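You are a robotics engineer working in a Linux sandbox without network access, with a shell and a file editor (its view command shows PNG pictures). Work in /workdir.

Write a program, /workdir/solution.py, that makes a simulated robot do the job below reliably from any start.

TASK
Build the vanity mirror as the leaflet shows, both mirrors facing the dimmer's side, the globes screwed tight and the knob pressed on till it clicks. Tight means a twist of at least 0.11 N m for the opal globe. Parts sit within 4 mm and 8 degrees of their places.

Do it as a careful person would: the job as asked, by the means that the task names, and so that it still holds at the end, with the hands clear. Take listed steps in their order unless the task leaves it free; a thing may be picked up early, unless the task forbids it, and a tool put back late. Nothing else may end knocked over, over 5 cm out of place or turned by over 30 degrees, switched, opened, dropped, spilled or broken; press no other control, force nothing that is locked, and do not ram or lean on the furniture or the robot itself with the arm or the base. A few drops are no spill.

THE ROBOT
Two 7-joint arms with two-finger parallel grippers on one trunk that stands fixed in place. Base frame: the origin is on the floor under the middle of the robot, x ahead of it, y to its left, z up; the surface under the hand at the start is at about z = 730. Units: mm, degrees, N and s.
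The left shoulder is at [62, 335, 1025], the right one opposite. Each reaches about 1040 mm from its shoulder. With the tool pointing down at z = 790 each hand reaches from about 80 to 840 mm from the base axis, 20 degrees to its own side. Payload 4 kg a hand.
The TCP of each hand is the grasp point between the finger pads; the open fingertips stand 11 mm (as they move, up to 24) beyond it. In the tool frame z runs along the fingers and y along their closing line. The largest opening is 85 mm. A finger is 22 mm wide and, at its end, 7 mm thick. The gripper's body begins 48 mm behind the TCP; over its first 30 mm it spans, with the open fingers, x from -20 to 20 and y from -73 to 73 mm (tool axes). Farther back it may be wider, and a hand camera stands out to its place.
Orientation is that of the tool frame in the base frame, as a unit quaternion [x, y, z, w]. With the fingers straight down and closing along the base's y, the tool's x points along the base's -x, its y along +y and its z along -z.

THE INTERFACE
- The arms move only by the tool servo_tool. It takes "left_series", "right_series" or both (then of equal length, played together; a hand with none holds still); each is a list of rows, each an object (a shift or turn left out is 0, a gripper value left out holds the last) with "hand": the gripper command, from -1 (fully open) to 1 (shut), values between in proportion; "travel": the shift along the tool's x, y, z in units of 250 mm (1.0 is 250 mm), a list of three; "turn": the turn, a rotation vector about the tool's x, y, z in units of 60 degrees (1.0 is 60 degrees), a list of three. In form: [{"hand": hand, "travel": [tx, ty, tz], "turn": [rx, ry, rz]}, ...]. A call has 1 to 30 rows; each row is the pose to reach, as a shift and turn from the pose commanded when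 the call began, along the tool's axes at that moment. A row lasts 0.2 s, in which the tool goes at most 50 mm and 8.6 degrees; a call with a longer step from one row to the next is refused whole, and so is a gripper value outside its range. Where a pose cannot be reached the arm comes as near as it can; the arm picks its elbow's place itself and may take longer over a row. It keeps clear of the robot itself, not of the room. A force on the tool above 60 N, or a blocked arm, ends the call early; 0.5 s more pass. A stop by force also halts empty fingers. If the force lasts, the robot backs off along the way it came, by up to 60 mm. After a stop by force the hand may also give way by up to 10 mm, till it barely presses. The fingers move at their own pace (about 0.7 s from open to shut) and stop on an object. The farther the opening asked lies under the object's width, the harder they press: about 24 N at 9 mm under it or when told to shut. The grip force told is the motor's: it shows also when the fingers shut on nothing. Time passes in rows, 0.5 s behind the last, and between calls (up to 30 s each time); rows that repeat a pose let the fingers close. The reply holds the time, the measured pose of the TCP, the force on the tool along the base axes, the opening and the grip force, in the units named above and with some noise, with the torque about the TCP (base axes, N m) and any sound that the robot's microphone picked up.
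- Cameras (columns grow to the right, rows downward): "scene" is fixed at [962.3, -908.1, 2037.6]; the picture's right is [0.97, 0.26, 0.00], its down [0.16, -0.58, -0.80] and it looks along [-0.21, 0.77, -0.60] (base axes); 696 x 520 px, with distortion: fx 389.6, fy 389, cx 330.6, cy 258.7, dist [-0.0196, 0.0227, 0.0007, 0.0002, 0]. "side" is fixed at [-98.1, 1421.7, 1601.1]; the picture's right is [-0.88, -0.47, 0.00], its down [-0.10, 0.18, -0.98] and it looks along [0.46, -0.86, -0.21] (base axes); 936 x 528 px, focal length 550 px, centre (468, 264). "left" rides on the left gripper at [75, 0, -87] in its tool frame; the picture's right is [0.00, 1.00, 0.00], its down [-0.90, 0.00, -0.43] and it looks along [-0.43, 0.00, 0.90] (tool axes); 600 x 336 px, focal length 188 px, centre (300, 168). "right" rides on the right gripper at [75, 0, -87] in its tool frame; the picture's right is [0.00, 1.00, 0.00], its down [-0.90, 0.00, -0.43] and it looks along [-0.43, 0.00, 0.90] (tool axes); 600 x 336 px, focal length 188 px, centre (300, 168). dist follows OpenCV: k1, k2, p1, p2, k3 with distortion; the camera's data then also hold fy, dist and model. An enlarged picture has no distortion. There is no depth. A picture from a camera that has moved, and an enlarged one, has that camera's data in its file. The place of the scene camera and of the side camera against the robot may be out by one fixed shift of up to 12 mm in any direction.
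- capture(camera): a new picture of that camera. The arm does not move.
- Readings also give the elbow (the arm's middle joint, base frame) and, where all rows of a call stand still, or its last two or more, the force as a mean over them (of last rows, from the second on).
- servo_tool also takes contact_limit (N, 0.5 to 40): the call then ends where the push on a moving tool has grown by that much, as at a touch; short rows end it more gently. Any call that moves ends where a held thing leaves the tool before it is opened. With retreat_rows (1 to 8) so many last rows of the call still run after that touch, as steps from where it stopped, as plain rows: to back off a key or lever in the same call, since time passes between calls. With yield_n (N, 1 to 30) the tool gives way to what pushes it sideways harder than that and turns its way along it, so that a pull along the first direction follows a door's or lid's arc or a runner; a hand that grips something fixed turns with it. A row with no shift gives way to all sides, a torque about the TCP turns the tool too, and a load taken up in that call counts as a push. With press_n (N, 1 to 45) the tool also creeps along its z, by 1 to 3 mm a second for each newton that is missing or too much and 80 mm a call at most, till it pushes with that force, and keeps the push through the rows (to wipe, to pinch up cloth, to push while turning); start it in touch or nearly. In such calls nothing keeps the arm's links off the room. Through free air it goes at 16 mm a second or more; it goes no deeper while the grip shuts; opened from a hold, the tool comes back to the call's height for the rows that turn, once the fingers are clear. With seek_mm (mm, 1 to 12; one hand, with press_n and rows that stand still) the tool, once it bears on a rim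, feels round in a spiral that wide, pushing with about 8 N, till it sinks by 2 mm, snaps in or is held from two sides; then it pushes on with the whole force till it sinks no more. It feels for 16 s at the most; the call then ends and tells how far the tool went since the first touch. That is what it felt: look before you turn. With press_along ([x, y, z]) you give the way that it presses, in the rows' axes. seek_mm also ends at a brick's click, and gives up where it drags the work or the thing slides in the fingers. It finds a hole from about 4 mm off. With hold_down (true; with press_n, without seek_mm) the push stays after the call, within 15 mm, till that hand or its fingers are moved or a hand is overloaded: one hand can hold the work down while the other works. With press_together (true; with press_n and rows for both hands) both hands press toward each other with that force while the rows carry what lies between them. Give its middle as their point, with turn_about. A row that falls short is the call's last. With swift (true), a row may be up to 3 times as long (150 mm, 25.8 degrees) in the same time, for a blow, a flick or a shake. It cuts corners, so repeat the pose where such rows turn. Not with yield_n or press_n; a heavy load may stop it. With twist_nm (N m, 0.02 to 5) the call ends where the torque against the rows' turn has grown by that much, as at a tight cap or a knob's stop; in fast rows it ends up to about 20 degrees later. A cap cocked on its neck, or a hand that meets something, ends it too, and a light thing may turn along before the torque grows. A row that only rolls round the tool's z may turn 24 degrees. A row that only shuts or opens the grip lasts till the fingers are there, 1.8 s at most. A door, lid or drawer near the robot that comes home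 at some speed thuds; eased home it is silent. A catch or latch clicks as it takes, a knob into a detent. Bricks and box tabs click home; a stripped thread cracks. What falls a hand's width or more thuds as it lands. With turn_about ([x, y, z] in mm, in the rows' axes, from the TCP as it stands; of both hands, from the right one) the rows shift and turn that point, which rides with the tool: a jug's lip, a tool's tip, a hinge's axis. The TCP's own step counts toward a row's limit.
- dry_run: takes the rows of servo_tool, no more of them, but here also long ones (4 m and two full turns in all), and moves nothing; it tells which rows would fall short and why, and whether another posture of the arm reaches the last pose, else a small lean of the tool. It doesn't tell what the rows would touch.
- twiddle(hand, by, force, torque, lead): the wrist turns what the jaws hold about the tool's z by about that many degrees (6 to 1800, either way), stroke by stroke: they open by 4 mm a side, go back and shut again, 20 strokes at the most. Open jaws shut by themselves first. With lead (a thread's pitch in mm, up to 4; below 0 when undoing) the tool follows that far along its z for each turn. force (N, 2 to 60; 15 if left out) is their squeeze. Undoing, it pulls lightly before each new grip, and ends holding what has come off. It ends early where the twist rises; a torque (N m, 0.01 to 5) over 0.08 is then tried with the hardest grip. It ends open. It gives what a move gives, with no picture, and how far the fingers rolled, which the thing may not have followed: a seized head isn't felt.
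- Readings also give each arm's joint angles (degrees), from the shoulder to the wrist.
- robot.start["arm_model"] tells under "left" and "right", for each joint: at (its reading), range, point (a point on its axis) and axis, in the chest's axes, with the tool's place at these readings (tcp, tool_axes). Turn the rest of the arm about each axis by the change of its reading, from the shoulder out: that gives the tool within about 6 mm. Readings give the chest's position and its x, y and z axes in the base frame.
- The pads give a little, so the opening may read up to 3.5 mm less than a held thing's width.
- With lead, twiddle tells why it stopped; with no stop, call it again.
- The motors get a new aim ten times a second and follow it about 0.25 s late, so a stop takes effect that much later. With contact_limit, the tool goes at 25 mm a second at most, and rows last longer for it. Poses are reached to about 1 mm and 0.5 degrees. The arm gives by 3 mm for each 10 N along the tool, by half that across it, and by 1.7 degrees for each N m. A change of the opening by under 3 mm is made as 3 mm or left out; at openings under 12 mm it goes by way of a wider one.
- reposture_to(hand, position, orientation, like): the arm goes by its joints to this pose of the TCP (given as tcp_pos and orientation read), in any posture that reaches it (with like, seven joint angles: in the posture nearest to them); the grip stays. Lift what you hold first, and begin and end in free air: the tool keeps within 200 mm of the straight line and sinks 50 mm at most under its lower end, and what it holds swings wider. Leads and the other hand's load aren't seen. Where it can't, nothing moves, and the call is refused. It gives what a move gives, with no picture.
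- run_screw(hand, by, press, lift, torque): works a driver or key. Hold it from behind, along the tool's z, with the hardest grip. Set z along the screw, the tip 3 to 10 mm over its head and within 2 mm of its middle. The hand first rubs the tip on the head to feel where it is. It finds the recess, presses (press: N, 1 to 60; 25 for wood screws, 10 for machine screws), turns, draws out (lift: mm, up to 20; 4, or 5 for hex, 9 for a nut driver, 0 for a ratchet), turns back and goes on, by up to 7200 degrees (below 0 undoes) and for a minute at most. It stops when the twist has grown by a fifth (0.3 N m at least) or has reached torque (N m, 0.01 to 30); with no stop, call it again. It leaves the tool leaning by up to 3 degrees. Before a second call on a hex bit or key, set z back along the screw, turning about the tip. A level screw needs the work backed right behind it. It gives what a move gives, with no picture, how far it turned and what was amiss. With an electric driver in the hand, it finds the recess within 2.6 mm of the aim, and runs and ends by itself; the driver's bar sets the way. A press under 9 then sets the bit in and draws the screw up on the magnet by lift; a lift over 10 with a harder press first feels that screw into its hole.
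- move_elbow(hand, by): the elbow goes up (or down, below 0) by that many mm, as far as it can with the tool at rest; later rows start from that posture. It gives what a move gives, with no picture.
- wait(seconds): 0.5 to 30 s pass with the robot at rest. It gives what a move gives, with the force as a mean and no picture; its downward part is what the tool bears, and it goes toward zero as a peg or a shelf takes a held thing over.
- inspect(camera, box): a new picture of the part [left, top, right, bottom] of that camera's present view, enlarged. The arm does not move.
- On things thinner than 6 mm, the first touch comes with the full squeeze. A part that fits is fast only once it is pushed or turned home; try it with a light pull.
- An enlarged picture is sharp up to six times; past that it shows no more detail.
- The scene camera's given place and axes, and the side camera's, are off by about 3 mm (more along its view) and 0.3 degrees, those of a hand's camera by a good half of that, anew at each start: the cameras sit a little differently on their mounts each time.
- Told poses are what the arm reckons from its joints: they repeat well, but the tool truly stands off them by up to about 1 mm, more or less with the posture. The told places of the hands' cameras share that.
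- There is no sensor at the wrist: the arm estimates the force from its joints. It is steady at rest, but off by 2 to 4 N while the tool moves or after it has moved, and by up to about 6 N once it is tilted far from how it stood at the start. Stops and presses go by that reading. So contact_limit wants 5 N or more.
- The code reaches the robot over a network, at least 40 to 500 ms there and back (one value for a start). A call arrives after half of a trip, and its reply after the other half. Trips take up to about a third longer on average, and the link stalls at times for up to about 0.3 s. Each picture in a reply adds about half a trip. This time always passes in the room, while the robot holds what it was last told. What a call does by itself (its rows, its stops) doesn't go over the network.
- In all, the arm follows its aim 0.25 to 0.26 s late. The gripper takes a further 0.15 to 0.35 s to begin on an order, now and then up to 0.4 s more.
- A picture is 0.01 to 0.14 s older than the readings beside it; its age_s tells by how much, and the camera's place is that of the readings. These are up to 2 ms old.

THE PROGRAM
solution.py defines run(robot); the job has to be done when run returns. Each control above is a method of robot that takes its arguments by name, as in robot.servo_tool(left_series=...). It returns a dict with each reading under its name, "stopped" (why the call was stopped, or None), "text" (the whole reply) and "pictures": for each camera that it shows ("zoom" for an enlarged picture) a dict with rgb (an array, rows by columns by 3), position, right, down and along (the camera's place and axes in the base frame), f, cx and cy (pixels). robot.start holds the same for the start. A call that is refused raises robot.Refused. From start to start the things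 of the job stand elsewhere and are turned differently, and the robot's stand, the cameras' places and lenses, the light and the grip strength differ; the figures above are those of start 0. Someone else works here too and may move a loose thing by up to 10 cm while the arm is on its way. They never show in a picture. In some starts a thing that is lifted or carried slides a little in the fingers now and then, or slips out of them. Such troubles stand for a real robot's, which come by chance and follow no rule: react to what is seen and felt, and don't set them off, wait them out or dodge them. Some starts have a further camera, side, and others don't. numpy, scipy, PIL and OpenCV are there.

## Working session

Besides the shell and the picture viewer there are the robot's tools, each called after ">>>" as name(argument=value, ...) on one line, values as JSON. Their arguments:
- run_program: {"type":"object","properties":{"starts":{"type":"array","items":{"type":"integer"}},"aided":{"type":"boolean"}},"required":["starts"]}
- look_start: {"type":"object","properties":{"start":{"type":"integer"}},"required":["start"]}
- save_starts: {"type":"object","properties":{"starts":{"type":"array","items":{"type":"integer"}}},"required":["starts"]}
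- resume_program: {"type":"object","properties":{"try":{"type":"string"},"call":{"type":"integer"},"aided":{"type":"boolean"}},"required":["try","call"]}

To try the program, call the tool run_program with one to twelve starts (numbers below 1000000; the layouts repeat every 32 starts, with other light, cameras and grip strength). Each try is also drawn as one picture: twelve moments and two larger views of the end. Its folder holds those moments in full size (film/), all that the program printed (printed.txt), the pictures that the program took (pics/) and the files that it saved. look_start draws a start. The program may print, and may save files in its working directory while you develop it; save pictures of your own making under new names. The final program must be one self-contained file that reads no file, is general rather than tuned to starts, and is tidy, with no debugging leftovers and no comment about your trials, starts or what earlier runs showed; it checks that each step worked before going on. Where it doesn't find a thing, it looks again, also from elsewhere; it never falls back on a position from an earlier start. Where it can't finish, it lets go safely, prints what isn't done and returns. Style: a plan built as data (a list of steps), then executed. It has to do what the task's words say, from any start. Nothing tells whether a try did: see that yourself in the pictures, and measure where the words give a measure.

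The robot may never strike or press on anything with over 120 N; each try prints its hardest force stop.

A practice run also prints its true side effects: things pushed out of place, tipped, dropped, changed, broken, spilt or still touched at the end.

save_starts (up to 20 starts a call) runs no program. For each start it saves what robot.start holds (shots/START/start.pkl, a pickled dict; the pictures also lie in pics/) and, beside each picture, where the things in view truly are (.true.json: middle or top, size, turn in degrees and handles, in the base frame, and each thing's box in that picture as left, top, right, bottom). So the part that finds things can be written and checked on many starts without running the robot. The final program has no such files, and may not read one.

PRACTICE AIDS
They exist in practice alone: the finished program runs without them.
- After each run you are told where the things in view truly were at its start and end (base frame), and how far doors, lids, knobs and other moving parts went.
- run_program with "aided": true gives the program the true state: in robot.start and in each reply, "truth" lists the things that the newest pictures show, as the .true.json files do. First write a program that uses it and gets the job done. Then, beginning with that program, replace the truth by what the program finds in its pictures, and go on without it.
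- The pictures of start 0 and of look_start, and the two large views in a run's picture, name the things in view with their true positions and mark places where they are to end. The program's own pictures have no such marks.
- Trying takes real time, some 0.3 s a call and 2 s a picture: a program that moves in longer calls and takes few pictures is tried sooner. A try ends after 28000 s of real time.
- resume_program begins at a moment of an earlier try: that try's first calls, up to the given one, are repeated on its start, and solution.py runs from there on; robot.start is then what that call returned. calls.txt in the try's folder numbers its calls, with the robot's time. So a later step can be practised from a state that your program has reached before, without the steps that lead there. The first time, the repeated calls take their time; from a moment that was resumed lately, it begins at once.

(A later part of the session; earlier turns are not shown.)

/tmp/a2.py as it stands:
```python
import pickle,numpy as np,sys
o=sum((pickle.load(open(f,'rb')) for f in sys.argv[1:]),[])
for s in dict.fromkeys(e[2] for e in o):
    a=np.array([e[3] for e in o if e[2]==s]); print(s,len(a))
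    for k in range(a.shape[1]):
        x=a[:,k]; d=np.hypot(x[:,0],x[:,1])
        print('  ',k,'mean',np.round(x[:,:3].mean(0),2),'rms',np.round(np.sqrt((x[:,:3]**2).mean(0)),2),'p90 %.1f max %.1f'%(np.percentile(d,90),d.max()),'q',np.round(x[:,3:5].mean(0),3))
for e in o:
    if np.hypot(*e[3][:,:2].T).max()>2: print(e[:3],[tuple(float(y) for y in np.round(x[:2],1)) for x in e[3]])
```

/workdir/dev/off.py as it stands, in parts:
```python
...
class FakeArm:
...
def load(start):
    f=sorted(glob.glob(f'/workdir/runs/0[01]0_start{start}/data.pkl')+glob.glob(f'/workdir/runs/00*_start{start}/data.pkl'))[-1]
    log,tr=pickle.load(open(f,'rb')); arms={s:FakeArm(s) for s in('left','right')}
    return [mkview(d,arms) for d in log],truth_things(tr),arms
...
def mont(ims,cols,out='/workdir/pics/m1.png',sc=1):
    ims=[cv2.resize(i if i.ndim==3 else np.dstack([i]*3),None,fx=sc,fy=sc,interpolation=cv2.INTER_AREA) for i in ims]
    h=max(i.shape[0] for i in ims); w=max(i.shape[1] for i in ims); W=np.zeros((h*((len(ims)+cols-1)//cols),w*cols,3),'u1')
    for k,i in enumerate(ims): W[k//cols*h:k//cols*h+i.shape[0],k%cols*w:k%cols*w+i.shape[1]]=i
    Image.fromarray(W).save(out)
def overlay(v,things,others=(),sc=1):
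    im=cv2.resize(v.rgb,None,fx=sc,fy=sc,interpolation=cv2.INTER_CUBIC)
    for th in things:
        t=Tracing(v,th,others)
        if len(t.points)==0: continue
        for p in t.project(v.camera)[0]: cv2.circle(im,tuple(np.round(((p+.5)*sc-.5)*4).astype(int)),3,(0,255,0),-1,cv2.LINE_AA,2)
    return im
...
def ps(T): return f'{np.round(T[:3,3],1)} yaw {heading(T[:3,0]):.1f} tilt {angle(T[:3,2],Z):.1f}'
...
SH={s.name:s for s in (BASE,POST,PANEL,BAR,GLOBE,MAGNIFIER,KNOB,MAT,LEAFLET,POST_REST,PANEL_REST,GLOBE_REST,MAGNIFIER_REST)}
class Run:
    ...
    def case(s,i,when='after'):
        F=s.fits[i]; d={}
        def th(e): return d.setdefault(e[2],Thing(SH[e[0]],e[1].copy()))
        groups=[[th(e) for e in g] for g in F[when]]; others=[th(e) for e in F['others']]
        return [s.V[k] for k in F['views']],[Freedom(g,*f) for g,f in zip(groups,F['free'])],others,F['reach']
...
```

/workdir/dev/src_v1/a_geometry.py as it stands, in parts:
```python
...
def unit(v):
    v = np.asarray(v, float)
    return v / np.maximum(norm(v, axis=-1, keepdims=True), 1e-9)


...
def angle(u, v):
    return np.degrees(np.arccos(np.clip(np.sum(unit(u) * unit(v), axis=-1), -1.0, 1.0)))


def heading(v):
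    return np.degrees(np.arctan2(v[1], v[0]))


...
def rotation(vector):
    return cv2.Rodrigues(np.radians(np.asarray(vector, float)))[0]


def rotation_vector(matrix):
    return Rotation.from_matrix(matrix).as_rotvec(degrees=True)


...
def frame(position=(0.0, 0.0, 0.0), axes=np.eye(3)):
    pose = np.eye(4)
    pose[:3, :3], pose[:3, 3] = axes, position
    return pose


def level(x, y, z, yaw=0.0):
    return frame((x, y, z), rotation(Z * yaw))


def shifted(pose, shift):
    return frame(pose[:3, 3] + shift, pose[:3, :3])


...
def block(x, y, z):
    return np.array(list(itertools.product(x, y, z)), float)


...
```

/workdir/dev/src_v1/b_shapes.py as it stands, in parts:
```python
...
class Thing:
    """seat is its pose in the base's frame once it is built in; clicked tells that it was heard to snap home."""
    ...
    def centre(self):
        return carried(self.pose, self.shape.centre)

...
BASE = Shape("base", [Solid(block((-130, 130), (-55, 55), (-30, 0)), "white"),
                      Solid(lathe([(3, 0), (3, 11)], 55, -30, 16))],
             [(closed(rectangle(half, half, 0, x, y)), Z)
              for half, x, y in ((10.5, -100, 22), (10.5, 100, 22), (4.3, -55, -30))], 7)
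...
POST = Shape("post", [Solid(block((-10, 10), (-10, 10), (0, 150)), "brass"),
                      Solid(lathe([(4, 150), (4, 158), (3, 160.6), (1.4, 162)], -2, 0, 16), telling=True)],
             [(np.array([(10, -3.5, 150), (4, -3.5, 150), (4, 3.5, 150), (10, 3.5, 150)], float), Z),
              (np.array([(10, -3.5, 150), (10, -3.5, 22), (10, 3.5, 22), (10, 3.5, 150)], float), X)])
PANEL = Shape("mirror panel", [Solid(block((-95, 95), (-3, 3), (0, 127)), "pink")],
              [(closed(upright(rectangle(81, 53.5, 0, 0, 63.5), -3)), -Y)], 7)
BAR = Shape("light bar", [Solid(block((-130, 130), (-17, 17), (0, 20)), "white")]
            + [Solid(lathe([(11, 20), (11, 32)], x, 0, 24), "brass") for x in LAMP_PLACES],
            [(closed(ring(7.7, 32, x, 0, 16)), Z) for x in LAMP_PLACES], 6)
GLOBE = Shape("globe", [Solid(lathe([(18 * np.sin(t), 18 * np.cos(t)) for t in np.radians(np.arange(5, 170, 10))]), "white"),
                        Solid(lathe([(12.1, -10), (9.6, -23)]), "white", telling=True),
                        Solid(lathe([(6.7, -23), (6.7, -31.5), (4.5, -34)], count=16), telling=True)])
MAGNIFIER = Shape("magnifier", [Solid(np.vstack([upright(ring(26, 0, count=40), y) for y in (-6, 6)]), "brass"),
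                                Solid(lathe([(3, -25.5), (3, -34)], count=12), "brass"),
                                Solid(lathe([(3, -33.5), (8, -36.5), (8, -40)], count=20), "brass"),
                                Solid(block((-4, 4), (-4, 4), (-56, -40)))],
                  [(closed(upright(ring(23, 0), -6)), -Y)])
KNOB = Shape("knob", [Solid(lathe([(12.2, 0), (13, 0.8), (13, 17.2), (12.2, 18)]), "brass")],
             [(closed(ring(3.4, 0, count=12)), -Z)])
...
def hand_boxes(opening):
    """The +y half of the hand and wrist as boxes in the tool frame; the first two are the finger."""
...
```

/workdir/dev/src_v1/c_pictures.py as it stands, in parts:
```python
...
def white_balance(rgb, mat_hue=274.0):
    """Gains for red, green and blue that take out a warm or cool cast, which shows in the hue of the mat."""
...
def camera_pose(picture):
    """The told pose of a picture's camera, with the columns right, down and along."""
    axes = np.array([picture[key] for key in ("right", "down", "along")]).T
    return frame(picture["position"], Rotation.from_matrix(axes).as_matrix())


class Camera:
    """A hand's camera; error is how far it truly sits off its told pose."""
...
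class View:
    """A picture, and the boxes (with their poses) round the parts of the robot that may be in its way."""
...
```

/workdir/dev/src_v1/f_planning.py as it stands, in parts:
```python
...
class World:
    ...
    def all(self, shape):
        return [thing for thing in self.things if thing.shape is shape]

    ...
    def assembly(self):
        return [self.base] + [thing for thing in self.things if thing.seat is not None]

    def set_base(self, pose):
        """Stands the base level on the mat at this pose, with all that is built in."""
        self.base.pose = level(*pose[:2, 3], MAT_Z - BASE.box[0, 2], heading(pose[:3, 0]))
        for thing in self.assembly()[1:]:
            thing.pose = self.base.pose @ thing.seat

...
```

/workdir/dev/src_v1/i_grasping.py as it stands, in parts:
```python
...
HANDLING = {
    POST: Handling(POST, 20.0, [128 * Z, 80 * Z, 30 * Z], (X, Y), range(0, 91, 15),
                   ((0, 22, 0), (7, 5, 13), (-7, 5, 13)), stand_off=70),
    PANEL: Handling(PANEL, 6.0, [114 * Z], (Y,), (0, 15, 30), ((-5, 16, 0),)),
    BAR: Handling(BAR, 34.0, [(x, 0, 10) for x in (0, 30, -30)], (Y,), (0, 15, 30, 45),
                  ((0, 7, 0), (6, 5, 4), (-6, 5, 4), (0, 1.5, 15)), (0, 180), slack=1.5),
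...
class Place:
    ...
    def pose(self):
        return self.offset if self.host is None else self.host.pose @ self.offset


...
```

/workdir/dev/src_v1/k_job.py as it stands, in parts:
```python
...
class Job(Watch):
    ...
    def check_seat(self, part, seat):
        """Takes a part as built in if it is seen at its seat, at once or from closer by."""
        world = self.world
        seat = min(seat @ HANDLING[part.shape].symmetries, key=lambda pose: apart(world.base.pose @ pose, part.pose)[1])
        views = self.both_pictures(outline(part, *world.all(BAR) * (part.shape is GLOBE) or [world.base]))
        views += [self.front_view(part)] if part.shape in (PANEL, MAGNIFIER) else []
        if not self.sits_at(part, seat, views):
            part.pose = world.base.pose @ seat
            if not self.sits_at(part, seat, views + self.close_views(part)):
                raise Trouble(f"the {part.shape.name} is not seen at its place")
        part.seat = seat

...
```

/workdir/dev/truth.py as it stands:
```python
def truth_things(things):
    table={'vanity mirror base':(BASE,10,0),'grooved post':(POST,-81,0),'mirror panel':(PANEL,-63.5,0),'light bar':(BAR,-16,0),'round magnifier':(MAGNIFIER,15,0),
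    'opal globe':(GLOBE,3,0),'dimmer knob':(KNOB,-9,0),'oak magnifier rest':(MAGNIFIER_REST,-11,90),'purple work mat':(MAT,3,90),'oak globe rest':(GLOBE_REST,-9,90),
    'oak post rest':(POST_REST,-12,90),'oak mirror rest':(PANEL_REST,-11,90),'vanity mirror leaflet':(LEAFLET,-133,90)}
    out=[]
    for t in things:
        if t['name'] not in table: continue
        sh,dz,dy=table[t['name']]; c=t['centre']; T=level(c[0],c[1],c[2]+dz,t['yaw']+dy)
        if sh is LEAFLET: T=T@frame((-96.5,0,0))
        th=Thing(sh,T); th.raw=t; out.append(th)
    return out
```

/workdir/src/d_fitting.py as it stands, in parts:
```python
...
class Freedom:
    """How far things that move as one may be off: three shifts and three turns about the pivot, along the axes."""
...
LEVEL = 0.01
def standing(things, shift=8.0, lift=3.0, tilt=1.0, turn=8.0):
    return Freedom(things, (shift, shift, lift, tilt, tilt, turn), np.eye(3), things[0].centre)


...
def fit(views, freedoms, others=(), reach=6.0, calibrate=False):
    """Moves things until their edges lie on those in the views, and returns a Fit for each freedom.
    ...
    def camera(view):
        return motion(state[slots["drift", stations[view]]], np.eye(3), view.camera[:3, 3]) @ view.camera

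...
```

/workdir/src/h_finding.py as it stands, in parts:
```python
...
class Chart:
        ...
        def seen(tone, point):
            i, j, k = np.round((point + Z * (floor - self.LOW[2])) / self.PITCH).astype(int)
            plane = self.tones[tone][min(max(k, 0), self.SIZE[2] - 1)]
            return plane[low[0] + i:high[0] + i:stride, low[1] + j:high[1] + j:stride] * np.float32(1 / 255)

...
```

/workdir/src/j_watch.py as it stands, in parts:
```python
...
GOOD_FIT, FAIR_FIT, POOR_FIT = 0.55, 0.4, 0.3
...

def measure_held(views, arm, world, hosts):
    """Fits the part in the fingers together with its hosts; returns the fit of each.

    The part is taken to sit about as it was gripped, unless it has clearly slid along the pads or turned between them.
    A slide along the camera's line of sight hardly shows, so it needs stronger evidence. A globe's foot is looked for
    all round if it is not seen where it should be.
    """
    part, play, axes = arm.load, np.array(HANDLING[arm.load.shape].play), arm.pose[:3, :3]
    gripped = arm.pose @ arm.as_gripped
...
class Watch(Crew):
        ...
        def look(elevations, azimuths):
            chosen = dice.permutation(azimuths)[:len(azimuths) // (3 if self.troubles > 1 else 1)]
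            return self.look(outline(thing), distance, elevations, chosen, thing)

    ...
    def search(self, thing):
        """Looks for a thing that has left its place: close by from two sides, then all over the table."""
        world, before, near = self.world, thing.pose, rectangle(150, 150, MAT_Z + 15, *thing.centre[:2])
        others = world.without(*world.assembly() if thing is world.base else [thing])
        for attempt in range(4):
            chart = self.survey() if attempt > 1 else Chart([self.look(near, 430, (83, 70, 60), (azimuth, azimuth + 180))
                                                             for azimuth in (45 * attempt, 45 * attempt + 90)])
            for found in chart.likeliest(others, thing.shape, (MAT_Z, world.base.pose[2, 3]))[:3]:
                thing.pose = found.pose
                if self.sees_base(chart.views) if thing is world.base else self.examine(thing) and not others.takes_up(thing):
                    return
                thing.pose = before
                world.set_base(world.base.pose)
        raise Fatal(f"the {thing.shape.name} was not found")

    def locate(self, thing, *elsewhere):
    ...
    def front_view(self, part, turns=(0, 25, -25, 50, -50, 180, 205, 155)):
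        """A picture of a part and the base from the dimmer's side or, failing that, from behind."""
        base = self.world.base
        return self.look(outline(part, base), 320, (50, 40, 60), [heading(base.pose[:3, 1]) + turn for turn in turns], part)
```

```bash
cd /workdir; export PYTHONPATH=$PYTHONPATH:/workdir/dev; python - <<'E'
from off import *
files=sorted(glob.glob('/workdir/runs/049_start300017/pics/*_zoom.png'),key=lambda f:int(f.split('/')[-1].split('_')[0]))
last=None
for f in files:
    n=int(f.split('/')[-1].split('_')[0])
    if not(98<=n<=215 or 295<=n<=368): continue
    d=json.load(open(f[:-3]+'json')); t=camera_pose(d)@inv(Camera.ON_TOOL)
    if t[1,3]<-400 or last is not None and norm(last-t[:3,3])<.05: continue
    last=t[:3,3]; print(n,np.round(t[:3,3],1),np.round(t[:3,2],3),round(heading(t[:3,1]),1))
E
awk '/ build_in .*post/{f++} f==1' runs/050_start300017/debug.txt | grep -v 'best#' | cut -c1-150 | sed -n '1,40p'
```

```text
98 [ 329.5  600.  1099.8] [ 0.148 -0.311 -0.939] 104.3
99 [579.3  55.5 940.8] [ 0.208 -0.366 -0.907] 29.9
104 [510.  241.6 959.2] [ 0.     0.002 -1.   ] 30.1
107 [523.8 292.4 957.6] [-0.414 -0.278 -0.867] -56.1
111 [484.2 272.2 958.2] [ 0.001 -0.002 -1.   ] -90.1
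115 [484.5 272.9 887.6] [ 0.001 -0.002 -1.   ] -90.1
119 [619.8 107.3 947.9] [ 0.001 -0.001 -1.   ] -89.9
121 [619.6 107.2 948.1] [ 0.    -0.001 -1.   ] -89.9
125 [623.2 108.1 924.6] [ 0.008  0.001 -1.   ] -89.9
127 [623.1 108.1 925. ] [ 0.008  0.001 -1.   ] -89.9
130 [621.  108.8 913.7] [-0.001 -0.001 -1.   ] -89.9
132 [621.1 108.8 913.8] [-0.001 -0.001 -1.   ] -89.9
135 [621.3 108.6 913.8] [ 0.001 -0.001 -1.   ] -89.9
137 [621.2 108.7 913.8] [ 0.001 -0.001 -1.   ] -89.9
139 [621.  108.6 927.8] [-0.    -0.001 -1.   ] -89.9
141 [620.9 108.7 927.5] [-0.001 -0.001 -1.   ] -89.9
144 [621.4 107.8 925.3] [-0.    -0.001 -1.   ] -89.9
150 [621.1 108.3 914. ] [-0.001 -0.001 -1.   ] -89.9
154 [621.4 108.1 913.7] [ 0.001 -0.001 -1.   ] -89.9
156 [621.3 108.1 913.8] [ 0.001 -0.001 -1.   ] -89.9
158 [621.3 108.2 928.6] [-0.001 -0.001 -1.   ] -89.9
161 [621.3 108.2 928.1] [-0.001 -0.001 -1.   ] -89.9
164 [621.3 108.1 924.7] [-0.    -0.001 -1.   ] -89.9
169 [622.4 108.3 913.7] [ 0.001 -0.001 -1.   ] -89.9
171 [622.4 108.3 913.7] [ 0.001 -0.001 -1.   ] -89.9
174 [622.5 108.2 913.7] [ 0.001 -0.001 -1.   ] -89.9
178 [622.  108.1 927.9] [-0.    -0.001 -1.   ] -89.9
180 [622.  108.1 927.6] [-0.    -0.001 -1.   ] -89.9
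183 [621.4 107.9 925.9] [ 0.008  0.001 -1.   ] -89.9
185 [621.1 108.  925.5] [ 0.007  0.001 -1.   ] -89.9
189 [621.  108.2 913.7] [ 0.008  0.001 -1.   ] -89.9
191 [620.9 108.2 913.7] [ 0.008  0.001 -1.   ] -89.9
193 [621.  108.2 913.7] [ 0.008  0.001 -1.   ] -89.9
195 [620.9 108.2 913.7] [ 0.008  0.001 -1.   ] -89.9
197 [620.8 108.4 928.2] [ 0.007  0.001 -1.   ] -89.9
199 [620.8 108.4 928. ] [ 0.007  0.001 -1.   ] -89.9
202 [621.4 107.4 925.6] [-0.001 -0.001 -1.   ] -89.9
204 [621.4 107.4 925.5] [-0.002 -0.001 -1.   ] -89.9
208 [621.5 107.2 913.7] [ 0.007  0.    -1.   ] -90.4
212 [621.4 107.4 913.8] [ 0.009  0.    -1.   ] -90.4
295 [622.5 109.8 928.1] [ 0.023 -0.004 -1.   ] -89.9
298 [619.8 107.7 923.5] [ 0.012  0.002 -1.   ] -89.9
303 [620.3 108.9 914.3] [ 0.002  0.    -1.   ] -89.9
305 [620.3 109.  914.5] [ 0.003  0.    -1.   ] -89.9
308 [619.6 108.7 893.4] [ 0.008 -0.003 -1.   ] -89.9
310 [619.6 108.8 893.2] [ 0.008 -0.002 -1.   ] -89.9
313 [619.1 109.6 964. ] [ 0.008 -0.003 -1.   ] -89.9
317 [590.8 108.2 962.2] [-0.003 -0.003 -1.   ] -89.8
321 [593.5  88.8 962. ] [ 0.432  0.249 -0.867] 120.1
322 [593.5  88.8 961.8] [ 0.431  0.25  -0.867] 120.2
327 [641.3 138.3 959.2] [-0.005 -0.001 -1.   ] 149.8
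329 [591.3  87.5 959.2] [ 0.433  0.265 -0.861] 120.7
333 [612.9 105.  959.6] [ 0.07   0.037 -0.997] -89.3
336 [617.  108.7 889.8] [ 0.07   0.037 -0.997] -90.5
339 [617.6 109.5 921.3] [ 0.071  0.037 -0.997] -90.5
342 [618.5 108.6 947.2] [ 0.004 -0.002 -1.   ] -90.1
345 [618.5 108.5 947.9] [ 0.005 -0.002 -1.   ] -90.1
348 [618.5 109.  919.8] [ 0.061  0.004 -0.998] -90.1
350 [618.5 109.  920.1] [ 0.062  0.004 -0.998] -90.1
353 [618.4 108.6 907.4] [ 0.061  0.003 -0.998] -90.0
355 [618.5 108.6 907.3] [ 0.061  0.003 -0.998] -90.0
357 [619.2 108.3 890.4] [ 0.061  0.003 -0.998] -90.1
363 [613.8 108.5 958.2] [ 0.062  0.003 -0.998] -90.1
367 [591.  108.7 962. ] [ 0.003  0.002 -1.   ] -90.1
164 build_in (call 78) post  
164 locate_base (call 78)
164     fit#314 v26+2 base s2022 e0.90 m0.71 q0.85 605.3,7.5,765.9 y-89.8 t0.0 mv 0.5/0.0 T 2.3,-0.5,0.4 y-90 t0
164   plan post [495. 202. 822.] cost 13.0 cpu 0.0 left direct lean 0 tilt 0
164   plan post [493. 272. 822.] cost 13.0 cpu 0.0 left direct lean 0 tilt 0
164 examine (call 80) post
164 close_views (call 80) post
185   plan post [492. 272. 822.] cost 13.0 cpu 0.0 left direct lean 0 tilt 0
185 pick_up (call 87) post 
192     fit#347 v30+1 post s195 e0.91 m0.88 q0.85 491.7,272.7,740.9 y-89.8 t0.0 mv 0.6/0.1 T -0.3,0.7,-0.1 y-90 t0
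197     fit#348 v31+1 post s220 e0.86 m0.89 q0.85 491.2,272.7,740.9 y-90.1 t0.0 mv 0.5/0.3 T -0.8,0.7,-0.1 y-90 t0
201 put_down (call 96) left 
204 sight (call 97) left 
204     fit#403 v32+3 post s1291 e0.71 m0.81 q0.50 626.4,107.6,798.4 y-89.6 t0.3 mv 2.6/0.3 T -1.0,0.5,-0.6 y-89 t0
204     fit#403 v32+3 base s1660 e0.81 m0.75 q0.73 603.3,8.4,766.4 y-89.8 t0.0 mv 2.3/0.0 T 0.3,0.4,0.9 y-90 t0
211 sight (call 102) left 
211     fit#429 v35+3 post s1276 e0.71 m0.83 q0.50 626.0,108.6,775.9 y-89.6 t0.2 mv 1.2/0.2 T -0.2,0.5,-0.1 y-89 t0
211     fit#429 v35+3 base s1606 e0.78 m0.71 q0.71 603.3,8.5,766.2 y-89.8 t0.0 mv 0.2/0.0 T 0.3,0.5,0.7 y-90 t0
211 lower (call 105) left  
217 sight (call 107) left 
217     fit#484 v38+3 post s1201 e0.71 m0.82 q0.52 622.9,108.2,761.0 y-89.7 t0.6 mv 3.9/0.6 T -2.3,0.2,-1.0 y-89 t0
217     fit#484 v38+3 base s1606 e0.76 m0.65 q0.70 604.2,8.4,766.4 y-89.8 t0.0 mv 0.9/0.0 T 1.2,0.4,0.9 y-90 t0
224 sight (call 111) left 
224     fit#510 v41+3 post s1096 e0.74 m0.83 q0.55 622.2,108.9,742.1 y-89.7 t0.5 mv 4.9/0.4 T -2.1,-0.2,-2.9 y-89 t0
224     fit#510 v41+3 base s1651 e0.77 m0.70 q0.70 604.3,8.4,766.2 y-89.8 t0.0 mv 0.3/0.0 T 1.3,0.3,0.7 y-90 t0
224 let_go (call 114) left
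230 check_seat (call 116) post 
230     fit#515 v44+2 post s745 e0.62 m0.42 q0.45 621.4,109.2,741.4 y90.1 t1.3 mv 5.1/1.7 T -1.8,0.9,-2.6 y-89 t0
230     fit#515 v44+2 base s2055 e0.73 m0.57 q0.65 605.0,8.4,766.0 y-89.8 t0.0 mv 0.6/0.1 T 2.0,0.4,0.5 y-90 t0
230 close_views (call 118) post
241     fit#520 v44+4 post s1736 e0.71 m0.81 q0.56 623.6,107.8,742.6 y-89.5 t0.6 mv 3.1/1.1 T -0.7,0.2,-1.4 y-89 t0
241     fit#520 v44+4 base s2620 e0.77 m0.61 q0.70 604.5,8.3,765.9 y-89.7 t0.1 mv 0.5/0.1 T 1.5,0.3,0.4 y-90 t0
```

```bash
cd /workdir; export PYTHONPATH=$PYTHONPATH:/workdir/dev; grep -n "POST:" -A3 src/i_grasping.py | head; cat > dev/t_post.py <<'E'
"""replays the sights of the first post from the saved pictures of an unaided try"""
from off import *
run_='049_start300017'
arms={s[0]:FakeArm(s) for s in('left','right')}
for k,a in arms.items(): a.balance=white_balance(np.array(Image.open(f'/workdir/runs/{run_}/pics/000_{a.name}.png').convert('RGB')))
arms['l'].error=frame((.25,1.53,.66),rotation(np.array([.15,.1,.05]))); arms['r'].error=frame((.78,-.41,-.16),rotation(np.array([.22,.07,-.05])))
num=lambda f:int(f.split('/')[-1].split('_')[0])
files=[f for f in sorted(glob.glob(f'/workdir/runs/{run_}/pics/*_zoom.png'),key=num) if 119<=num(f)<=int(sys.argv[1])]
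def pic(f):
    d=json.load(open(f[:-3]+'json')); d['rgb']=np.array(Image.open(f).convert('RGB')); return d,camera_pose(d)@inv(Camera.ON_TOOL)
boxes=lambda o:[block(*b.T)*(1,k,1) for b in hand_boxes(o)[:5] for k in(1,-1)]
w=World([Thing(SH[n],p) for n,p in pickle.load(open('/tmp/things.pkl','rb'))]); w.base=w.all(BASE)[0]; w.base.pose=level(605,7.6,766,-89.8)
post=max(w.all(POST),key=lambda t:t.centre[1]); post.pose=level(491.5,272.7,740.9,-90)
class A: pass
arm=A(); arm.load=post; arm.in_hand=arm.as_gripped=inv(pic(f'/workdir/runs/{run_}/pics/115_zoom.png')[1])@post.pose
ims=[]
for k in range(0,len(files)-2,3):
    P=[pic(f) for f in files[k:k+3]]; arm.pose=P[0][1]
    V=[View(d,arms[s],[(P[0][1],boxes(HANDLING[POST].width)),(P[1][1],boxes(85))]) for (d,_),s in zip(P,'lrl')]
    post.pose=arm.pose@arm.in_hand; was=post.pose
    r=measure_held(V,arm,w,[w.base])
    seat=w.base.pose@level(-100,22,-22)
    print(num(files[k]),'tool z %.1f'%arm.pose[2,3],'post-seat',np.round(post.pose[:3,3]-seat[:3,3],1),'tilt %.1f'%angle(post.pose[:3,2],Z),'moved',np.round(post.pose[:3,3]-was[:3,3],1),'q %.2f %.2f'%(r[0].quality,r[1].quality),'base',np.round(w.base.pose[:3,3],1))
    if k in(3,6): ims+=[overlay(v,[post,w.base],w.things) for v in V[:2]]
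mont(ims,2)
E
python dev/t_post.py 200
```

```text
44:    POST: Handling(POST, 20.0, [128 * Z, 80 * Z, 30 * Z], (X, Y), range(0, 91, 15),
45-                   ((0, 22, 0), (7, 5, 13), (-7, 5, 13)), stand_off=70),
46-    PANEL: Handling(PANEL, 6.0, [114 * Z], (Y,), (0, 15, 30), ((-5, 16, 0),)),
47-    BAR: Handling(BAR, 34.0, [(x, 0, 10) for x in (0, 30, -30)], (Y,), (0, 15, 30, 45),
--
58:    POST: (POST_REST, 20.0, [level(0, y, 5, yaw) for y in (-35, 35) for yaw in range(0, 360, 90)]),
59-    PANEL: (PANEL_REST, 17.0, [level(0, 0, 5, yaw) for yaw in (90, 270)]),
60-    BAR: (GLOBE_REST, 0.0, [level(0, 0, 18, 90)]),
61-    GLOBE: (GLOBE_REST, 11.0, [level(0, y, 41) for y in LAMP_PLACES]),
--
119 tool z 947.9 post-seat [ 0.6 -1.2 54.4] tilt 0.4 moved [-0.3  0.2 -2.6] q 0.51 0.74 base [604.2   8.5 766.3]
125 tool z 924.6 post-seat [ 3.4  0.1 29.5] tilt 0.5 moved [-1.9 -0.2 -1.4] q 0.47 0.70 base [604.1   8.2 766.3]
130 tool z 913.7 post-seat [ 1.3  0.6 20.6] tilt 0.1 moved [1.3 0.2 1.8] q 0.53 0.68 base [604.    8.4 766.2]
135 tool z 913.8 post-seat [ 0.7  0.5 20.3] tilt 0.2 moved [-1.1  0.1 -0.4] q 0.53 0.67 base [604.    8.3 766.2]
139 tool z 927.8 post-seat [ 1.8  0.4 34.6] tilt 0.1 moved [ 1.6 -0.1  0.4] q 0.49 0.68 base [603.9   8.3 766.3]
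144 tool z 925.3 post-seat [ 0.1 -0.5 29.8] tilt 0.1 moved [-1.4 -0.1 -2.1] q 0.49 0.69 base [604.5   8.3 766.5]
150 tool z 914.0 post-seat [ 0.8  0.2 20.5] tilt 0.2 moved [0.5 0.1 2. ] q 0.51 0.66 base [603.9   8.2 766.4]
154 tool z 913.7 post-seat [ 0.2 -0.1 20.1] tilt 0.4 moved [-1.  -0.1 -0.4] q 0.51 0.67 base [604.1   8.2 766.3]
158 tool z 928.6 post-seat [-0.2 -0.  33.6] tilt 0.3 moved [-0.  -0.  -1.2] q 0.47 0.71 base [604.3   8.3 766.4]
164 tool z 924.7 post-seat [-0.3  0.1 29.4] tilt 0.1 moved [ 0.1 -0.  -0.3] q 0.49 0.72 base [604.4   8.1 766.4]
169 tool z 913.7 post-seat [ 0.7  0.3 19.7] tilt 0.3 moved [-0.2  0.1  1.1] q 0.51 0.68 base [604.6   8.2 766.2]
174 tool z 913.7 post-seat [ 0.3  0.2 19.7] tilt 0.4 moved [-0.4 -0.1 -0.2] q 0.51 0.69 base [604.7   8.2 766.1]
178 tool z 927.9 post-seat [ 0.   0.2 32.7] tilt 0.3 moved [ 0.1  0.  -1. ] q 0.49 0.72 base [604.4   8.1 766.3]
183 tool z 925.9 post-seat [ 0.1  0.2 30.4] tilt 0.2 moved [-0.6  0.1 -0.3] q 0.45 0.68 base [604.4   8.2 766.4]
189 tool z 913.7 post-seat [ 1.   0.4 20.3] tilt 0.2 moved [ 1.  -0.1  1.9] q 0.51 0.70 base [604.    8.2 766.2]
193 tool z 913.7 post-seat [ 1.4  0.3 20.2] tilt 0.2 moved [ 0.2  0.  -0.1] q 0.51 0.69 base [603.9   8.4 766.1]
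197 tool z 928.2 post-seat [ 0.2  0.7 32.8] tilt 0.3 moved [-0.4 -0.1 -1.6] q 0.47 0.71 base [604.4   8.1 766.3]
```

View /workdir/pics/m1.png

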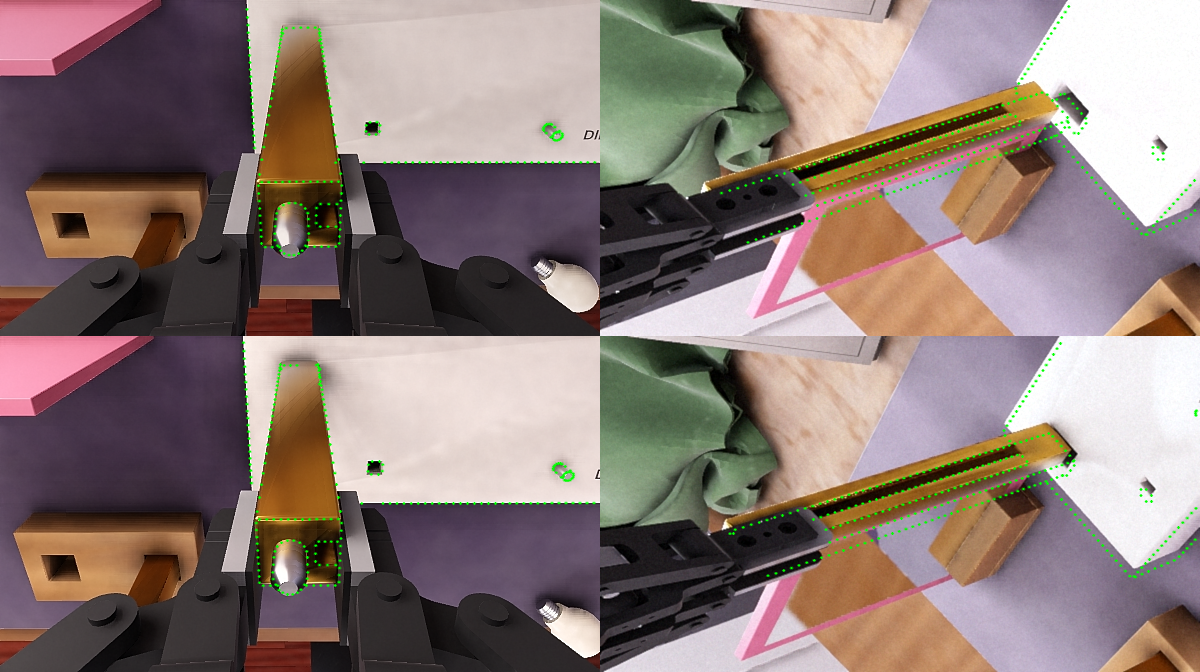

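```bash
cd /workdir; export PYTHONPATH=$PYTHONPATH:/workdir/dev; cat > dev/t_watch.py <<'E'
"""how far the watcher's view is off the base as the holding camera has it"""
from off import *
for pat in sys.argv[1:]:
    R=Run(pat); seen=set(); out=[]
    for i,F in enumerate(R.fits):
        if not(len(F['free'])==2 and F['free'][0][0][1]==.5 and F['free'][0][0][4]==3 and F['before'][1][0][0]=='base'): continue
        V,Fr,O,_=R.case(i,'after'); part=Fr[0].things[0]; G=Fr[1].things
        v=max(V,key=lambda v:norm(v.told[:3,3]-part.centre)); key=(v.source.name,*np.round(v.told[:3,2],1))
        if key in seen: continue
        seen.add(key); c=G[0].centre; p0=[t.pose for t in G]
        ax=v.camera[:3,:3]; look=unit(c-v.camera[:3,3]); a=unit(np.cross(ax[:,1],look)); A=np.array([a,np.cross(look,a),look]).T
        r=fit([v],[Freedom(G,(15,15,.1,.01,.01,.01),A,c)],O+[part],14)[0]
        out.append(f"{v.source.name[0]} d{norm(c-v.camera[:3,3]):.0f} off {np.round((G[0].centre-c)@A,1)[:2]} q{r.quality:.2f}")
    print(pat,' | '.join(out),flush=True)
E
python dev/t_watch.py 050_start300017 046_start{50020,146,70,133,57,112} 043_start{124,47,55,59,60,62} 036_start113
```

```text
050_start300017 r d828 off [ 0.8 -6.3] q0.83 | l d815 off [-2.   0.5] q0.88 | l d815 off [ 0.2 -1.7] q0.81 | r d827 off [-0.9  1. ] q0.71
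046_start50020 r d743 off [ 0.1 -0.9] q0.86 | l d799 off [0.1 1.2] q0.67 | l d797 off [ 0.2 -0.6] q0.65
046_start146 r d820 off [-0.  -0.5] q0.89 | l d745 off [-0.4  0.3] q0.78 | r d821 off [ 0.5 -0.4] q0.67 | l d746 off [0.4 0.1] q0.66
046_start70 r d985 off [-0.4  0.3] q0.68 | l d693 off [-1.8 -0.8] q0.73 | l d691 off [-1.  -0.3] q0.73
046_start133 r d974 off [1.5 1.2] q0.79 | l d702 off [1.5 0.4] q0.69
046_start57 r d797 off [0.5 0.1] q0.70 | l d789 off [0.3 0.1] q0.73 | l d787 off [ 0.5 -0.9] q0.77
046_start112 r d995 off [-0.4  1.4] q0.54 | l d632 off [-0.7  0.9] q0.81 | r d998 off [ 0.9 -3.1] q0.63
043_start124 r d823 off [-1.1 -1.4] q0.89 | l d724 off [ 0.6 -0.9] q0.72 | r d824 off [ 1.6 -1.4] q0.73
043_start47 r d832 off [-1.1  0.4] q0.84 | l d755 off [-0.7 -0.8] q0.77 | r d832 off [0.3 1.5] q0.73
043_start55 r d820 off [-0.9  0.3] q0.82 | l d751 off [ 0.5 -1.3] q0.84 | r d818 off [-0.2 -1.6] q0.73
043_start59 r d861 off [-0.9 -0.8] q0.63 | l d687 off [0.2 0. ] q0.80 | r d861 off [-1.5 -0.6] q0.69 | l d687 off [0.7 1.2] q0.80 | r d862 off [-1.7 -2.8] q0.77
043_start60 r d822 off [-1.2 -0.9] q0.86 | l d723 off [-0.7 -0.9] q0.71 | r d821 off [ 1.  -1.4] q0.73
043_start62 r d742 off [-0.2 -0.2] q0.63 | l d804 off [-1.  1.] q0.86 | r d742 off [-1.  -0.8] q0.56 | l d806 off [0.7 0.4] q0.79
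036_start113 r d826 off [-1.2 -1. ] q0.76 | l d816 off [ 0.6 -0.8] q0.77 | r d828 off [-0.1 -0.7] q0.63 | l d816 off [-0.7  1.2] q0.67
```

```bash
cd /workdir; export PYTHONPATH=$PYTHONPATH:/workdir/dev; cat > /tmp/a3.py <<'E'
from off import *
R=Run('050_start300017')
def offs(v,G,O):
    p0=[t.pose for t in G]; c=G[0].centre; ax=v.camera[:3,:3]; look=unit(c-v.camera[:3,3]); a=unit(np.cross(ax[:,1],look)); A=np.array([a,np.cross(look,a),look]).T
    r=fit([v],[Freedom(G,(15,15,.1,.01,.01,.01),A,c)],O,14)[0]; o=np.round((G[0].centre-c)@A,1)[:2]
    for t,p in zip(G,p0): t.pose=p
    return f"v{R.V.index(v)} {v.source.name[0]} d{norm(c-v.camera[:3,3]):.0f} in cam {np.round(look@ax,2)} off {o} q{r.quality:.2f}"
V,Fr,O,_=R.case(300,'after'); base=Fr[0].things[0]
for k in list(range(18,28))+[33,36]: print(offs(R.V[k],[base],O))
for extra in ([],[26,27],[26,27,33]):
    V,Fr,O,_=R.case(300,'after'); e0={k:a.error for k,a in R.arms.items()}
    for a in R.arms.values(): a.error=np.eye(4)
    r=fit(V+[R.V[k] for k in extra],Fr,O,10,calibrate=True)
    print(extra,[(k,np.round(a.error[:3,3],2),np.round(rotation_vector(a.error[:3,:3]),2)) for k,a in R.arms.items() if k!='scene'],ps(Fr[0].things[0].pose))
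    print('   ',offs(R.V[33],Fr[0].things,O))
E
python /tmp/a3.py; grep ' right ' runs/050_start300017/joints.txt | awk '$1>70 && $1<100' | cut -c1-140
```

```text
v18 l d282 in cam [ 0.   -0.27  0.96] off [ 0.8 -1.1] q0.95
v19 l d282 in cam [ 0.01 -0.28  0.96] off [ 1.1 -1. ] q0.98
v20 l d282 in cam [-0.01 -0.27  0.96] off [0.1 1.1] q0.97
v21 l d281 in cam [-0.01 -0.27  0.96] off [-1.7 -0.3] q0.97
v22 r d282 in cam [ 0.   -0.27  0.96] off [0.2 0.5] q0.93
v23 r d282 in cam [ 0.   -0.26  0.97] off [-0.4 -0.6] q0.93
v24 r d283 in cam [-0.   -0.25  0.97] off [-0.1 -1. ] q0.92
v25 r d281 in cam [-0.01 -0.27  0.96] off [1.  0.5] q0.94
v26 l d815 in cam [-0.6  -0.16  0.79] off [-0.3 -2.4] q0.75
v27 r d281 in cam [-0.01 -0.27  0.96] off [0.8 0.5] q0.95
v33 r d828 in cam [-0.61 -0.15  0.78] off [ 1.2 -4.6] q0.83
v36 r d828 in cam [-0.61 -0.15  0.78] off [ 1.  -4.5] q0.73
[] [('left', array([-0.04,  1.53,  0.91]), array([-0.03,  0.26, -0.09])), ('right', array([ 0.63, -0.55, -0.  ]), array([ 0.22,  0.13, -0.19]))] [604.7   7.7 765.8] yaw -89.7 tilt 0.0
    v33 r d828 in cam [-0.61 -0.15  0.78] off [ 1.4 -4. ] q0.83
[26, 27] [('left', array([-0.03,  1.53,  0.9 ]), array([-0.04,  0.26, -0.1 ])), ('right', array([ 0.62, -0.65, -0.03]), array([ 0.21,  0.14, -0.2 ]))] [604.7   7.7 765.8] yaw -89.7 tilt 0.0
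    v33 r d828 in cam [-0.61 -0.15  0.78] off [ 1.4 -3.9] q0.83
[26, 27, 33] [('left', array([-0.07,  1.5 ,  0.87]), array([-0.04,  0.26, -0.11])), ('right', array([ 0.61, -0.79, -0.05]), array([ 0.17,  0.13, -0.21]))] [604.8   7.7 765.8] yaw -89.6 tilt 0.0
    v33 r d828 in cam [-0.61 -0.15  0.78] off [ 1.4 -3.3] q0.83
71 servo_tool right [21.3, 54.3, -2.9, 40.4, -10.0, 87.0, 22.4] model 691 87 -23 eoff 12 632.0,-23.4,943.8 y44.5 t167.5
72 servo_tool right [18.1, 56.4, 9.0, 40.6, -31.1, 91.3, -71.1] model 692 90 74 eoff 11 634.2,-41.3,939.6 y-60.0 t155.2
74 servo_tool right [39.0, 49.2, 13.9, 49.2, -10.4, 82.4, -58.3] model 671 82 64 eoff 23 583.7,20.5,947.2 y-29.8 t179.8
76 servo_tool right [42.4, 52.4, 3.7, 44.3, 9.6, 85.5, 5.5] model 683 86 -4 eoff 1 580.4,37.6,942.6 y46.1 t167.4
77 servo_tool right [46.7, 58.8, -3.8, 35.3, 26.9, 94.1, 71.2] model 701 94 -72 eoff 13 577.4,55.7,940.4 y120.2 t155.1
81 servo_tool right [16.9, 7.5, 10.2, 94.8, 2.4, 73.4, 33.1] model 505 74 -31 eoff 3 446.0,-293.8,1067.6 y40.6 t174.3
82 servo_tool right [-28.4, 18.7, 42.8, 81.7, -26.4, 99.0, 36.4] model 565 94 -24 eoff 64 330.7,-600.2,1099.8 y-33.6 t160.1
83 move_elbow right [-41.6, 16.7, 23.4, 81.2, -21.8, 96.5, 30.7] model 565 94 -24 eoff 30 330.8,-600.0,1099.8 y-33.6 t160.0
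```

```bash
cd /workdir; export PYTHONPATH=$PYTHONPATH:/workdir/dev; python - <<'E'
def sub(p,a,b):
    s=open(p).read(); assert s.count(a)==1,a; open(p,'w').write(s.replace(a,b))
sub('src/j_watch.py','''def measure_held(views''','''def align_far(views, things, others):
    """Shifts the views from afar, where a slight misaim comes to several mm, so that they show the things in place."""
    poses = [thing.pose for thing in things]
    for view in views:
        if things and norm(view.told[:3, 3] - things[0].centre) > 600:
            if fit([view], [standing(things, 6, 6, LEVEL, LEVEL)], others, 9)[0].quality > GOOD_FIT:
                view.told = shifted(view.told, poses[0][:3, 3] - things[0].pose[:3, 3])
            for thing, pose in zip(things, poses):
                thing.pose = pose


def measure_held(views''')
sub('src/k_job.py','''        world.set_base(world.base.pose)
        if any(result.quality''','''        world.set_base(world.base.pose)
        align_far(views, hosts, world.things)
        if any(result.quality''')
sub('src/k_job.py','''        views += [self.front_view(part)] if''','''        world.set_base(world.base.pose)
        align_far(views, world.assembly(), world.things)
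        views += [self.front_view(part)] if''')
E
grep -n "def set_base" -A8 src/*.py | cut -c1-150; sed -i 's/^    r=measure_held/    t0=V[1].told; align_far(V,[w.base],w.things); print(np.round(V[1].told[:3,3]-t0[:3,3],1),end=" "); r=measure_held/' dev/t_post.py; python dev/t_post.py 160 | cut -c1-150
cat > dev/t_align.py <<'E'
"""the joint fit of each sight, without and with the far view aligned"""
from off import *
NAMES={POST:'grooved post',PANEL:'mirror panel',BAR:'light bar',MAGNIFIER:'round magnifier',GLOBE:'opal globe',KNOB:'dimmer knob'}
out=[]
for pat in sys.argv[2:]:
    R=Run(pat); count={}
    for i,F in enumerate(R.fits):
        if not(len(F['free'])==2 and F['free'][0][0][1]==.5 and F['free'][0][0][4]==3 and F['before'][1][0][0]=='base'): continue
        key=F['before'][0][0][2]; count[key]=count.get(key,0)+1
        if count[key] not in (1,2,3): continue
        row=[]
        for k in (0,1):
            V,Fr,O,reach=R.case(i,'before'); part=Fr[0].things[0]; base=Fr[1].things[0]
            tr=min([t for t in V[0].truth if t['name']==NAMES[part.shape]] or [None],key=lambda t:t and norm(part.centre-t['centre']))
            hb=[t for t in V[0].truth if t['name']=='vanity mirror base']
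            if tr is None or not hb: break
            t0=[v.told for v in V]
            if k: align_far(V,Fr[1].things,O)
            sh=max(norm(np.cross(v.told[:3,3]-t[:3,3],unit(base.centre-t[:3,3]))) for v,t in zip(V,t0))
            r=fit(V,Fr,O,reach)
            e=(part.centre-tr['centre'])-(base.centre-hb[0]['centre'])
            row.append([*(e@base.pose[:3,:3]),r[0].quality,r[1].quality,sh])
        if row: out.append((pat,i,part.shape.name,np.array(row)))
    pickle.dump(out,open(sys.argv[1],'wb'))
E
(python dev/t_align.py /tmp/d1.pkl 050_start300017 046_start{50020,146,70,133,57,112} 037_start12{8,9} 037_start13{0,1,2} > /tmp/d1.log 2>&1 &) ; python dev/t_align.py /tmp/d2.pkl 043_start{124,47,55,59,60,62,92} 038_start1{36,37,38,39,40} ; cat /tmp/d1.log
```

```text
src/f_planning.py:35:    def set_base(self, pose):
src/f_planning.py-36-        """Stands the base level on the mat at this pose, with all that is built in."""
src/f_planning.py-37-        self.base.pose = level(*pose[:2, 3], MAT_Z - BASE.box[0, 2], heading(pose[:3, 0]))
src/f_planning.py-38-        for thing in self.assembly()[1:]:
src/f_planning.py-39-            thing.pose = self.base.pose @ thing.seat
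src/f_planning.py-40-
src/f_planning.py-41-    def takes_up(self, thing):
src/f_planning.py-42-        """Whether something known stands where the main piece of this thing is."""
src/f_planning.py-43-        solid = thing.shape.solids[0]
[-2.7  2.5  2.2] 119 tool z 947.9 post-seat [ 1.6 -1.2 56.5] tilt 0.4 moved [ 0.6  0.2 -0.9] q 0.65 0.91 base [604.1   8.5 765.9]
[-3.5  3.2  2. ] 125 tool z 924.6 post-seat [ 6.5  0.1 33.8] tilt 0.7 moved [-0.1 -0.   0.4] q 0.64 0.90 base [603.6   8.3 765.7]
[-4.2  2.2  2.3] 130 tool z 913.7 post-seat [ 2.9  0.5 22. ] tilt 0.2 moved [-0.1  0.1 -0.8] q 0.64 0.89 base [603.7   8.5 765.8]
[-4.2  2.2  2.4] 135 tool z 913.8 post-seat [ 3.   0.4 21.7] tilt 0.2 moved [-0.6  0.2 -0.3] q 0.64 0.90 base [603.6   8.5 765.9]
[-4.3  2.1  2.4] 139 tool z 927.8 post-seat [ 2.4  0.5 36.7] tilt 0.1 moved [ 0.2 -0.1  0.9] q 0.66 0.88 base [603.7   8.3 765.8]
[-3.9  2.3  2.1] 144 tool z 925.3 post-seat [ 2.8 -0.5 34.4] tilt 0.0 moved [0.3 0.  0.2] q 0.65 0.89 base [603.9   8.5 765.8]
[-4.1  2.1  2.5] 150 tool z 914.0 post-seat [ 2.6  0.1 21.9] tilt 0.1 moved [-0.3 -0.1 -0.9] q 0.63 0.88 base [603.5   8.3 766. ]
[-4.4  2.   2.6] 154 tool z 913.7 post-seat [ 2.9 -0.  21.7] tilt 0.1 moved [-0.2  0.   0.1] q 0.64 0.88 base [603.6   8.2 766. ]
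```

```bash
cd /workdir; while pgrep -f t_align >/dev/null; do sleep 5; done; python /tmp/a2.py /tmp/d1.pkl /tmp/d2.pkl | cut -c1-130; python - <<'E'
import pickle,numpy as np
o=sum((pickle.load(open(f,'rb')) for f in('/tmp/d1.pkl','/tmp/d2.pkl')),[])
sh=np.array([e[3][1,5] for e in o]); print('shift pct',np.round(np.percentile(sh,[10,50,90,99]),1),'none',(sh==0).mean().round(2))
for e in o:
    if e[3][1,5]>3.5 or e[3][1,4]<e[3][0,4]-.04: print(e[:3],'shift %.1f'%e[3][1,5],'q',np.round(e[3][:,3:5].ravel(),2))
E
```

```text
post 144
   0 mean [-0.08 -0.12 -0.32] rms [0.45 0.67 0.81] p90 1.1 max 3.5 q [0.641 0.862]
   1 mean [-0.07 -0.07 -0.22] rms [0.45 0.58 0.61] p90 1.1 max 2.7 q [0.647 0.869]
mirror panel 72
   0 mean [ 0.03 -0.01 -0.69] rms [0.73 0.5  0.85] p90 1.3 max 2.4 q [0.837 0.733]
   1 mean [ 0.   -0.02 -0.81] rms [0.68 0.47 0.99] p90 1.1 max 2.3 q [0.834 0.727]
light bar 72
   0 mean [ 0.08  0.32 -0.26] rms [0.65 0.62 0.5 ] p90 1.4 max 2.5 q [0.684 0.816]
   1 mean [ 0.04  0.37 -0.29] rms [0.54 0.63 0.51] p90 1.3 max 2.2 q [0.681 0.821]
globe 288
   0 mean [-0.01  0.07 -0.53] rms [0.78 0.66 0.61] p90 1.6 max 2.5 q [0.61  0.718]
   1 mean [-0.02  0.04 -0.54] rms [0.8  0.69 0.63] p90 1.6 max 2.6 q [0.609 0.717]
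magnifier 72
   0 mean [ 0.2  -0.54  0.1 ] rms [0.5  0.79 0.34] p90 1.5 max 2.0 q [0.718 0.736]
   1 mean [ 0.21 -0.54  0.09] rms [0.51 0.78 0.35] p90 1.5 max 2.0 q [0.718 0.738]
knob 72
   0 mean [ 0.04  0.18 -0.56] rms [0.6  0.58 0.69] p90 1.2 max 1.9 q [0.808 0.726]
   1 mean [ 0.03  0.18 -0.56] rms [0.59 0.57 0.7 ] p90 1.2 max 1.9 q [0.807 0.728]
('050_start300017', 484, 'post') [(0.2, -3.5), (0.2, -1.3)]
('050_start300017', 853, 'light bar') [(2.3, -1.0), (0.2, -0.0)]
('046_start146', 937, 'globe') [(1.9, 0.2), (2.1, 0.2)]
('046_start70', 713, 'light bar') [(-1.0, 1.9), (-1.0, 1.9)]
('046_start133', 1514, 'globe') [(1.5, 1.9), (1.5, 2.0)]
('046_start133', 1561, 'magnifier') [(0.8, -1.8), (0.9, -1.8)]
('037_start128', 914, 'globe') [(-1.3, 1.8), (-1.3, 1.9)]
('037_start129', 629, 'mirror panel') [(-2.2, 1.0), (-2.1, 1.0)]
('043_start47', 932, 'globe') [(-0.3, -1.8), (-0.3, -2.1)]
('043_start60', 1028, 'globe') [(-1.9, -0.6), (-2.0, -0.8)]
('038_start136', 403, 'post') [(-0.6, -2.6), (-0.6, -2.6)]
('038_start136', 851, 'globe') [(0.8, 2.4), (0.9, 2.4)]
('038_start136', 881, 'globe') [(0.7, 2.3), (0.7, 2.4)]
('038_start137', 1415, 'globe') [(-0.5, -1.0), (-0.4, -2.4)]
('038_start140', 742, 'light bar') [(2.0, 0.4), (1.9, 0.3)]
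shift pct [0.5 1.3 2.6 3.9] none 0.01
('050_start300017', 403, 'post') shift 4.0 q [0.51 0.73 0.65 0.9 ]
('050_start300017', 429, 'post') shift 5.6 q [0.5  0.71 0.66 0.9 ]
('050_start300017', 484, 'post') shift 5.5 q [0.52 0.71 0.64 0.91]
('050_start300017', 685, 'mirror panel') shift 1.5 q [0.94 0.75 0.73 0.55]
('050_start300017', 711, 'mirror panel') shift 0.3 q [0.92 0.77 0.72 0.58]
('050_start300017', 1024, 'globe') shift 4.6 q [0.55 0.67 0.56 0.68]
('050_start300017', 1169, 'globe') shift 3.8 q [0.64 0.7  0.64 0.7 ]
('046_start50020', 1652, 'knob') shift 3.6 q [0.73 0.75 0.73 0.75]
('046_start133', 1729, 'knob') shift 3.6 q [0.81 0.65 0.81 0.65]
('046_start112', 1540, 'globe') shift 4.0 q [0.5  0.71 0.5  0.72]
('046_start112', 1599, 'globe') shift 4.0 q [0.5  0.68 0.49 0.68]
('046_start112', 1658, 'globe') shift 4.3 q [0.51 0.66 0.52 0.66]
('046_start112', 1705, 'magnifier') shift 4.1 q [0.74 0.74 0.74 0.74]
('046_start112', 1765, 'magnifier') shift 3.6 q [0.74 0.73 0.74 0.73]
('037_start129', 681, 'mirror panel') shift 3.6 q [0.71 0.7  0.74 0.7 ]
('037_start129', 1493, 'globe') shift 3.6 q [0.69 0.81 0.68 0.82]
('038_start136', 625, 'mirror panel') shift 3.7 q [0.74 0.71 0.79 0.72]
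('038_start137', 1415, 'globe') shift 2.2 q [0.6  0.58 0.57 0.51]
('038_start140', 378, 'post') shift 3.6 q [0.71 0.96 0.71 0.96]
('038_start140', 531, 'post') shift 3.6 q [0.65 0.86 0.64 0.86]
```

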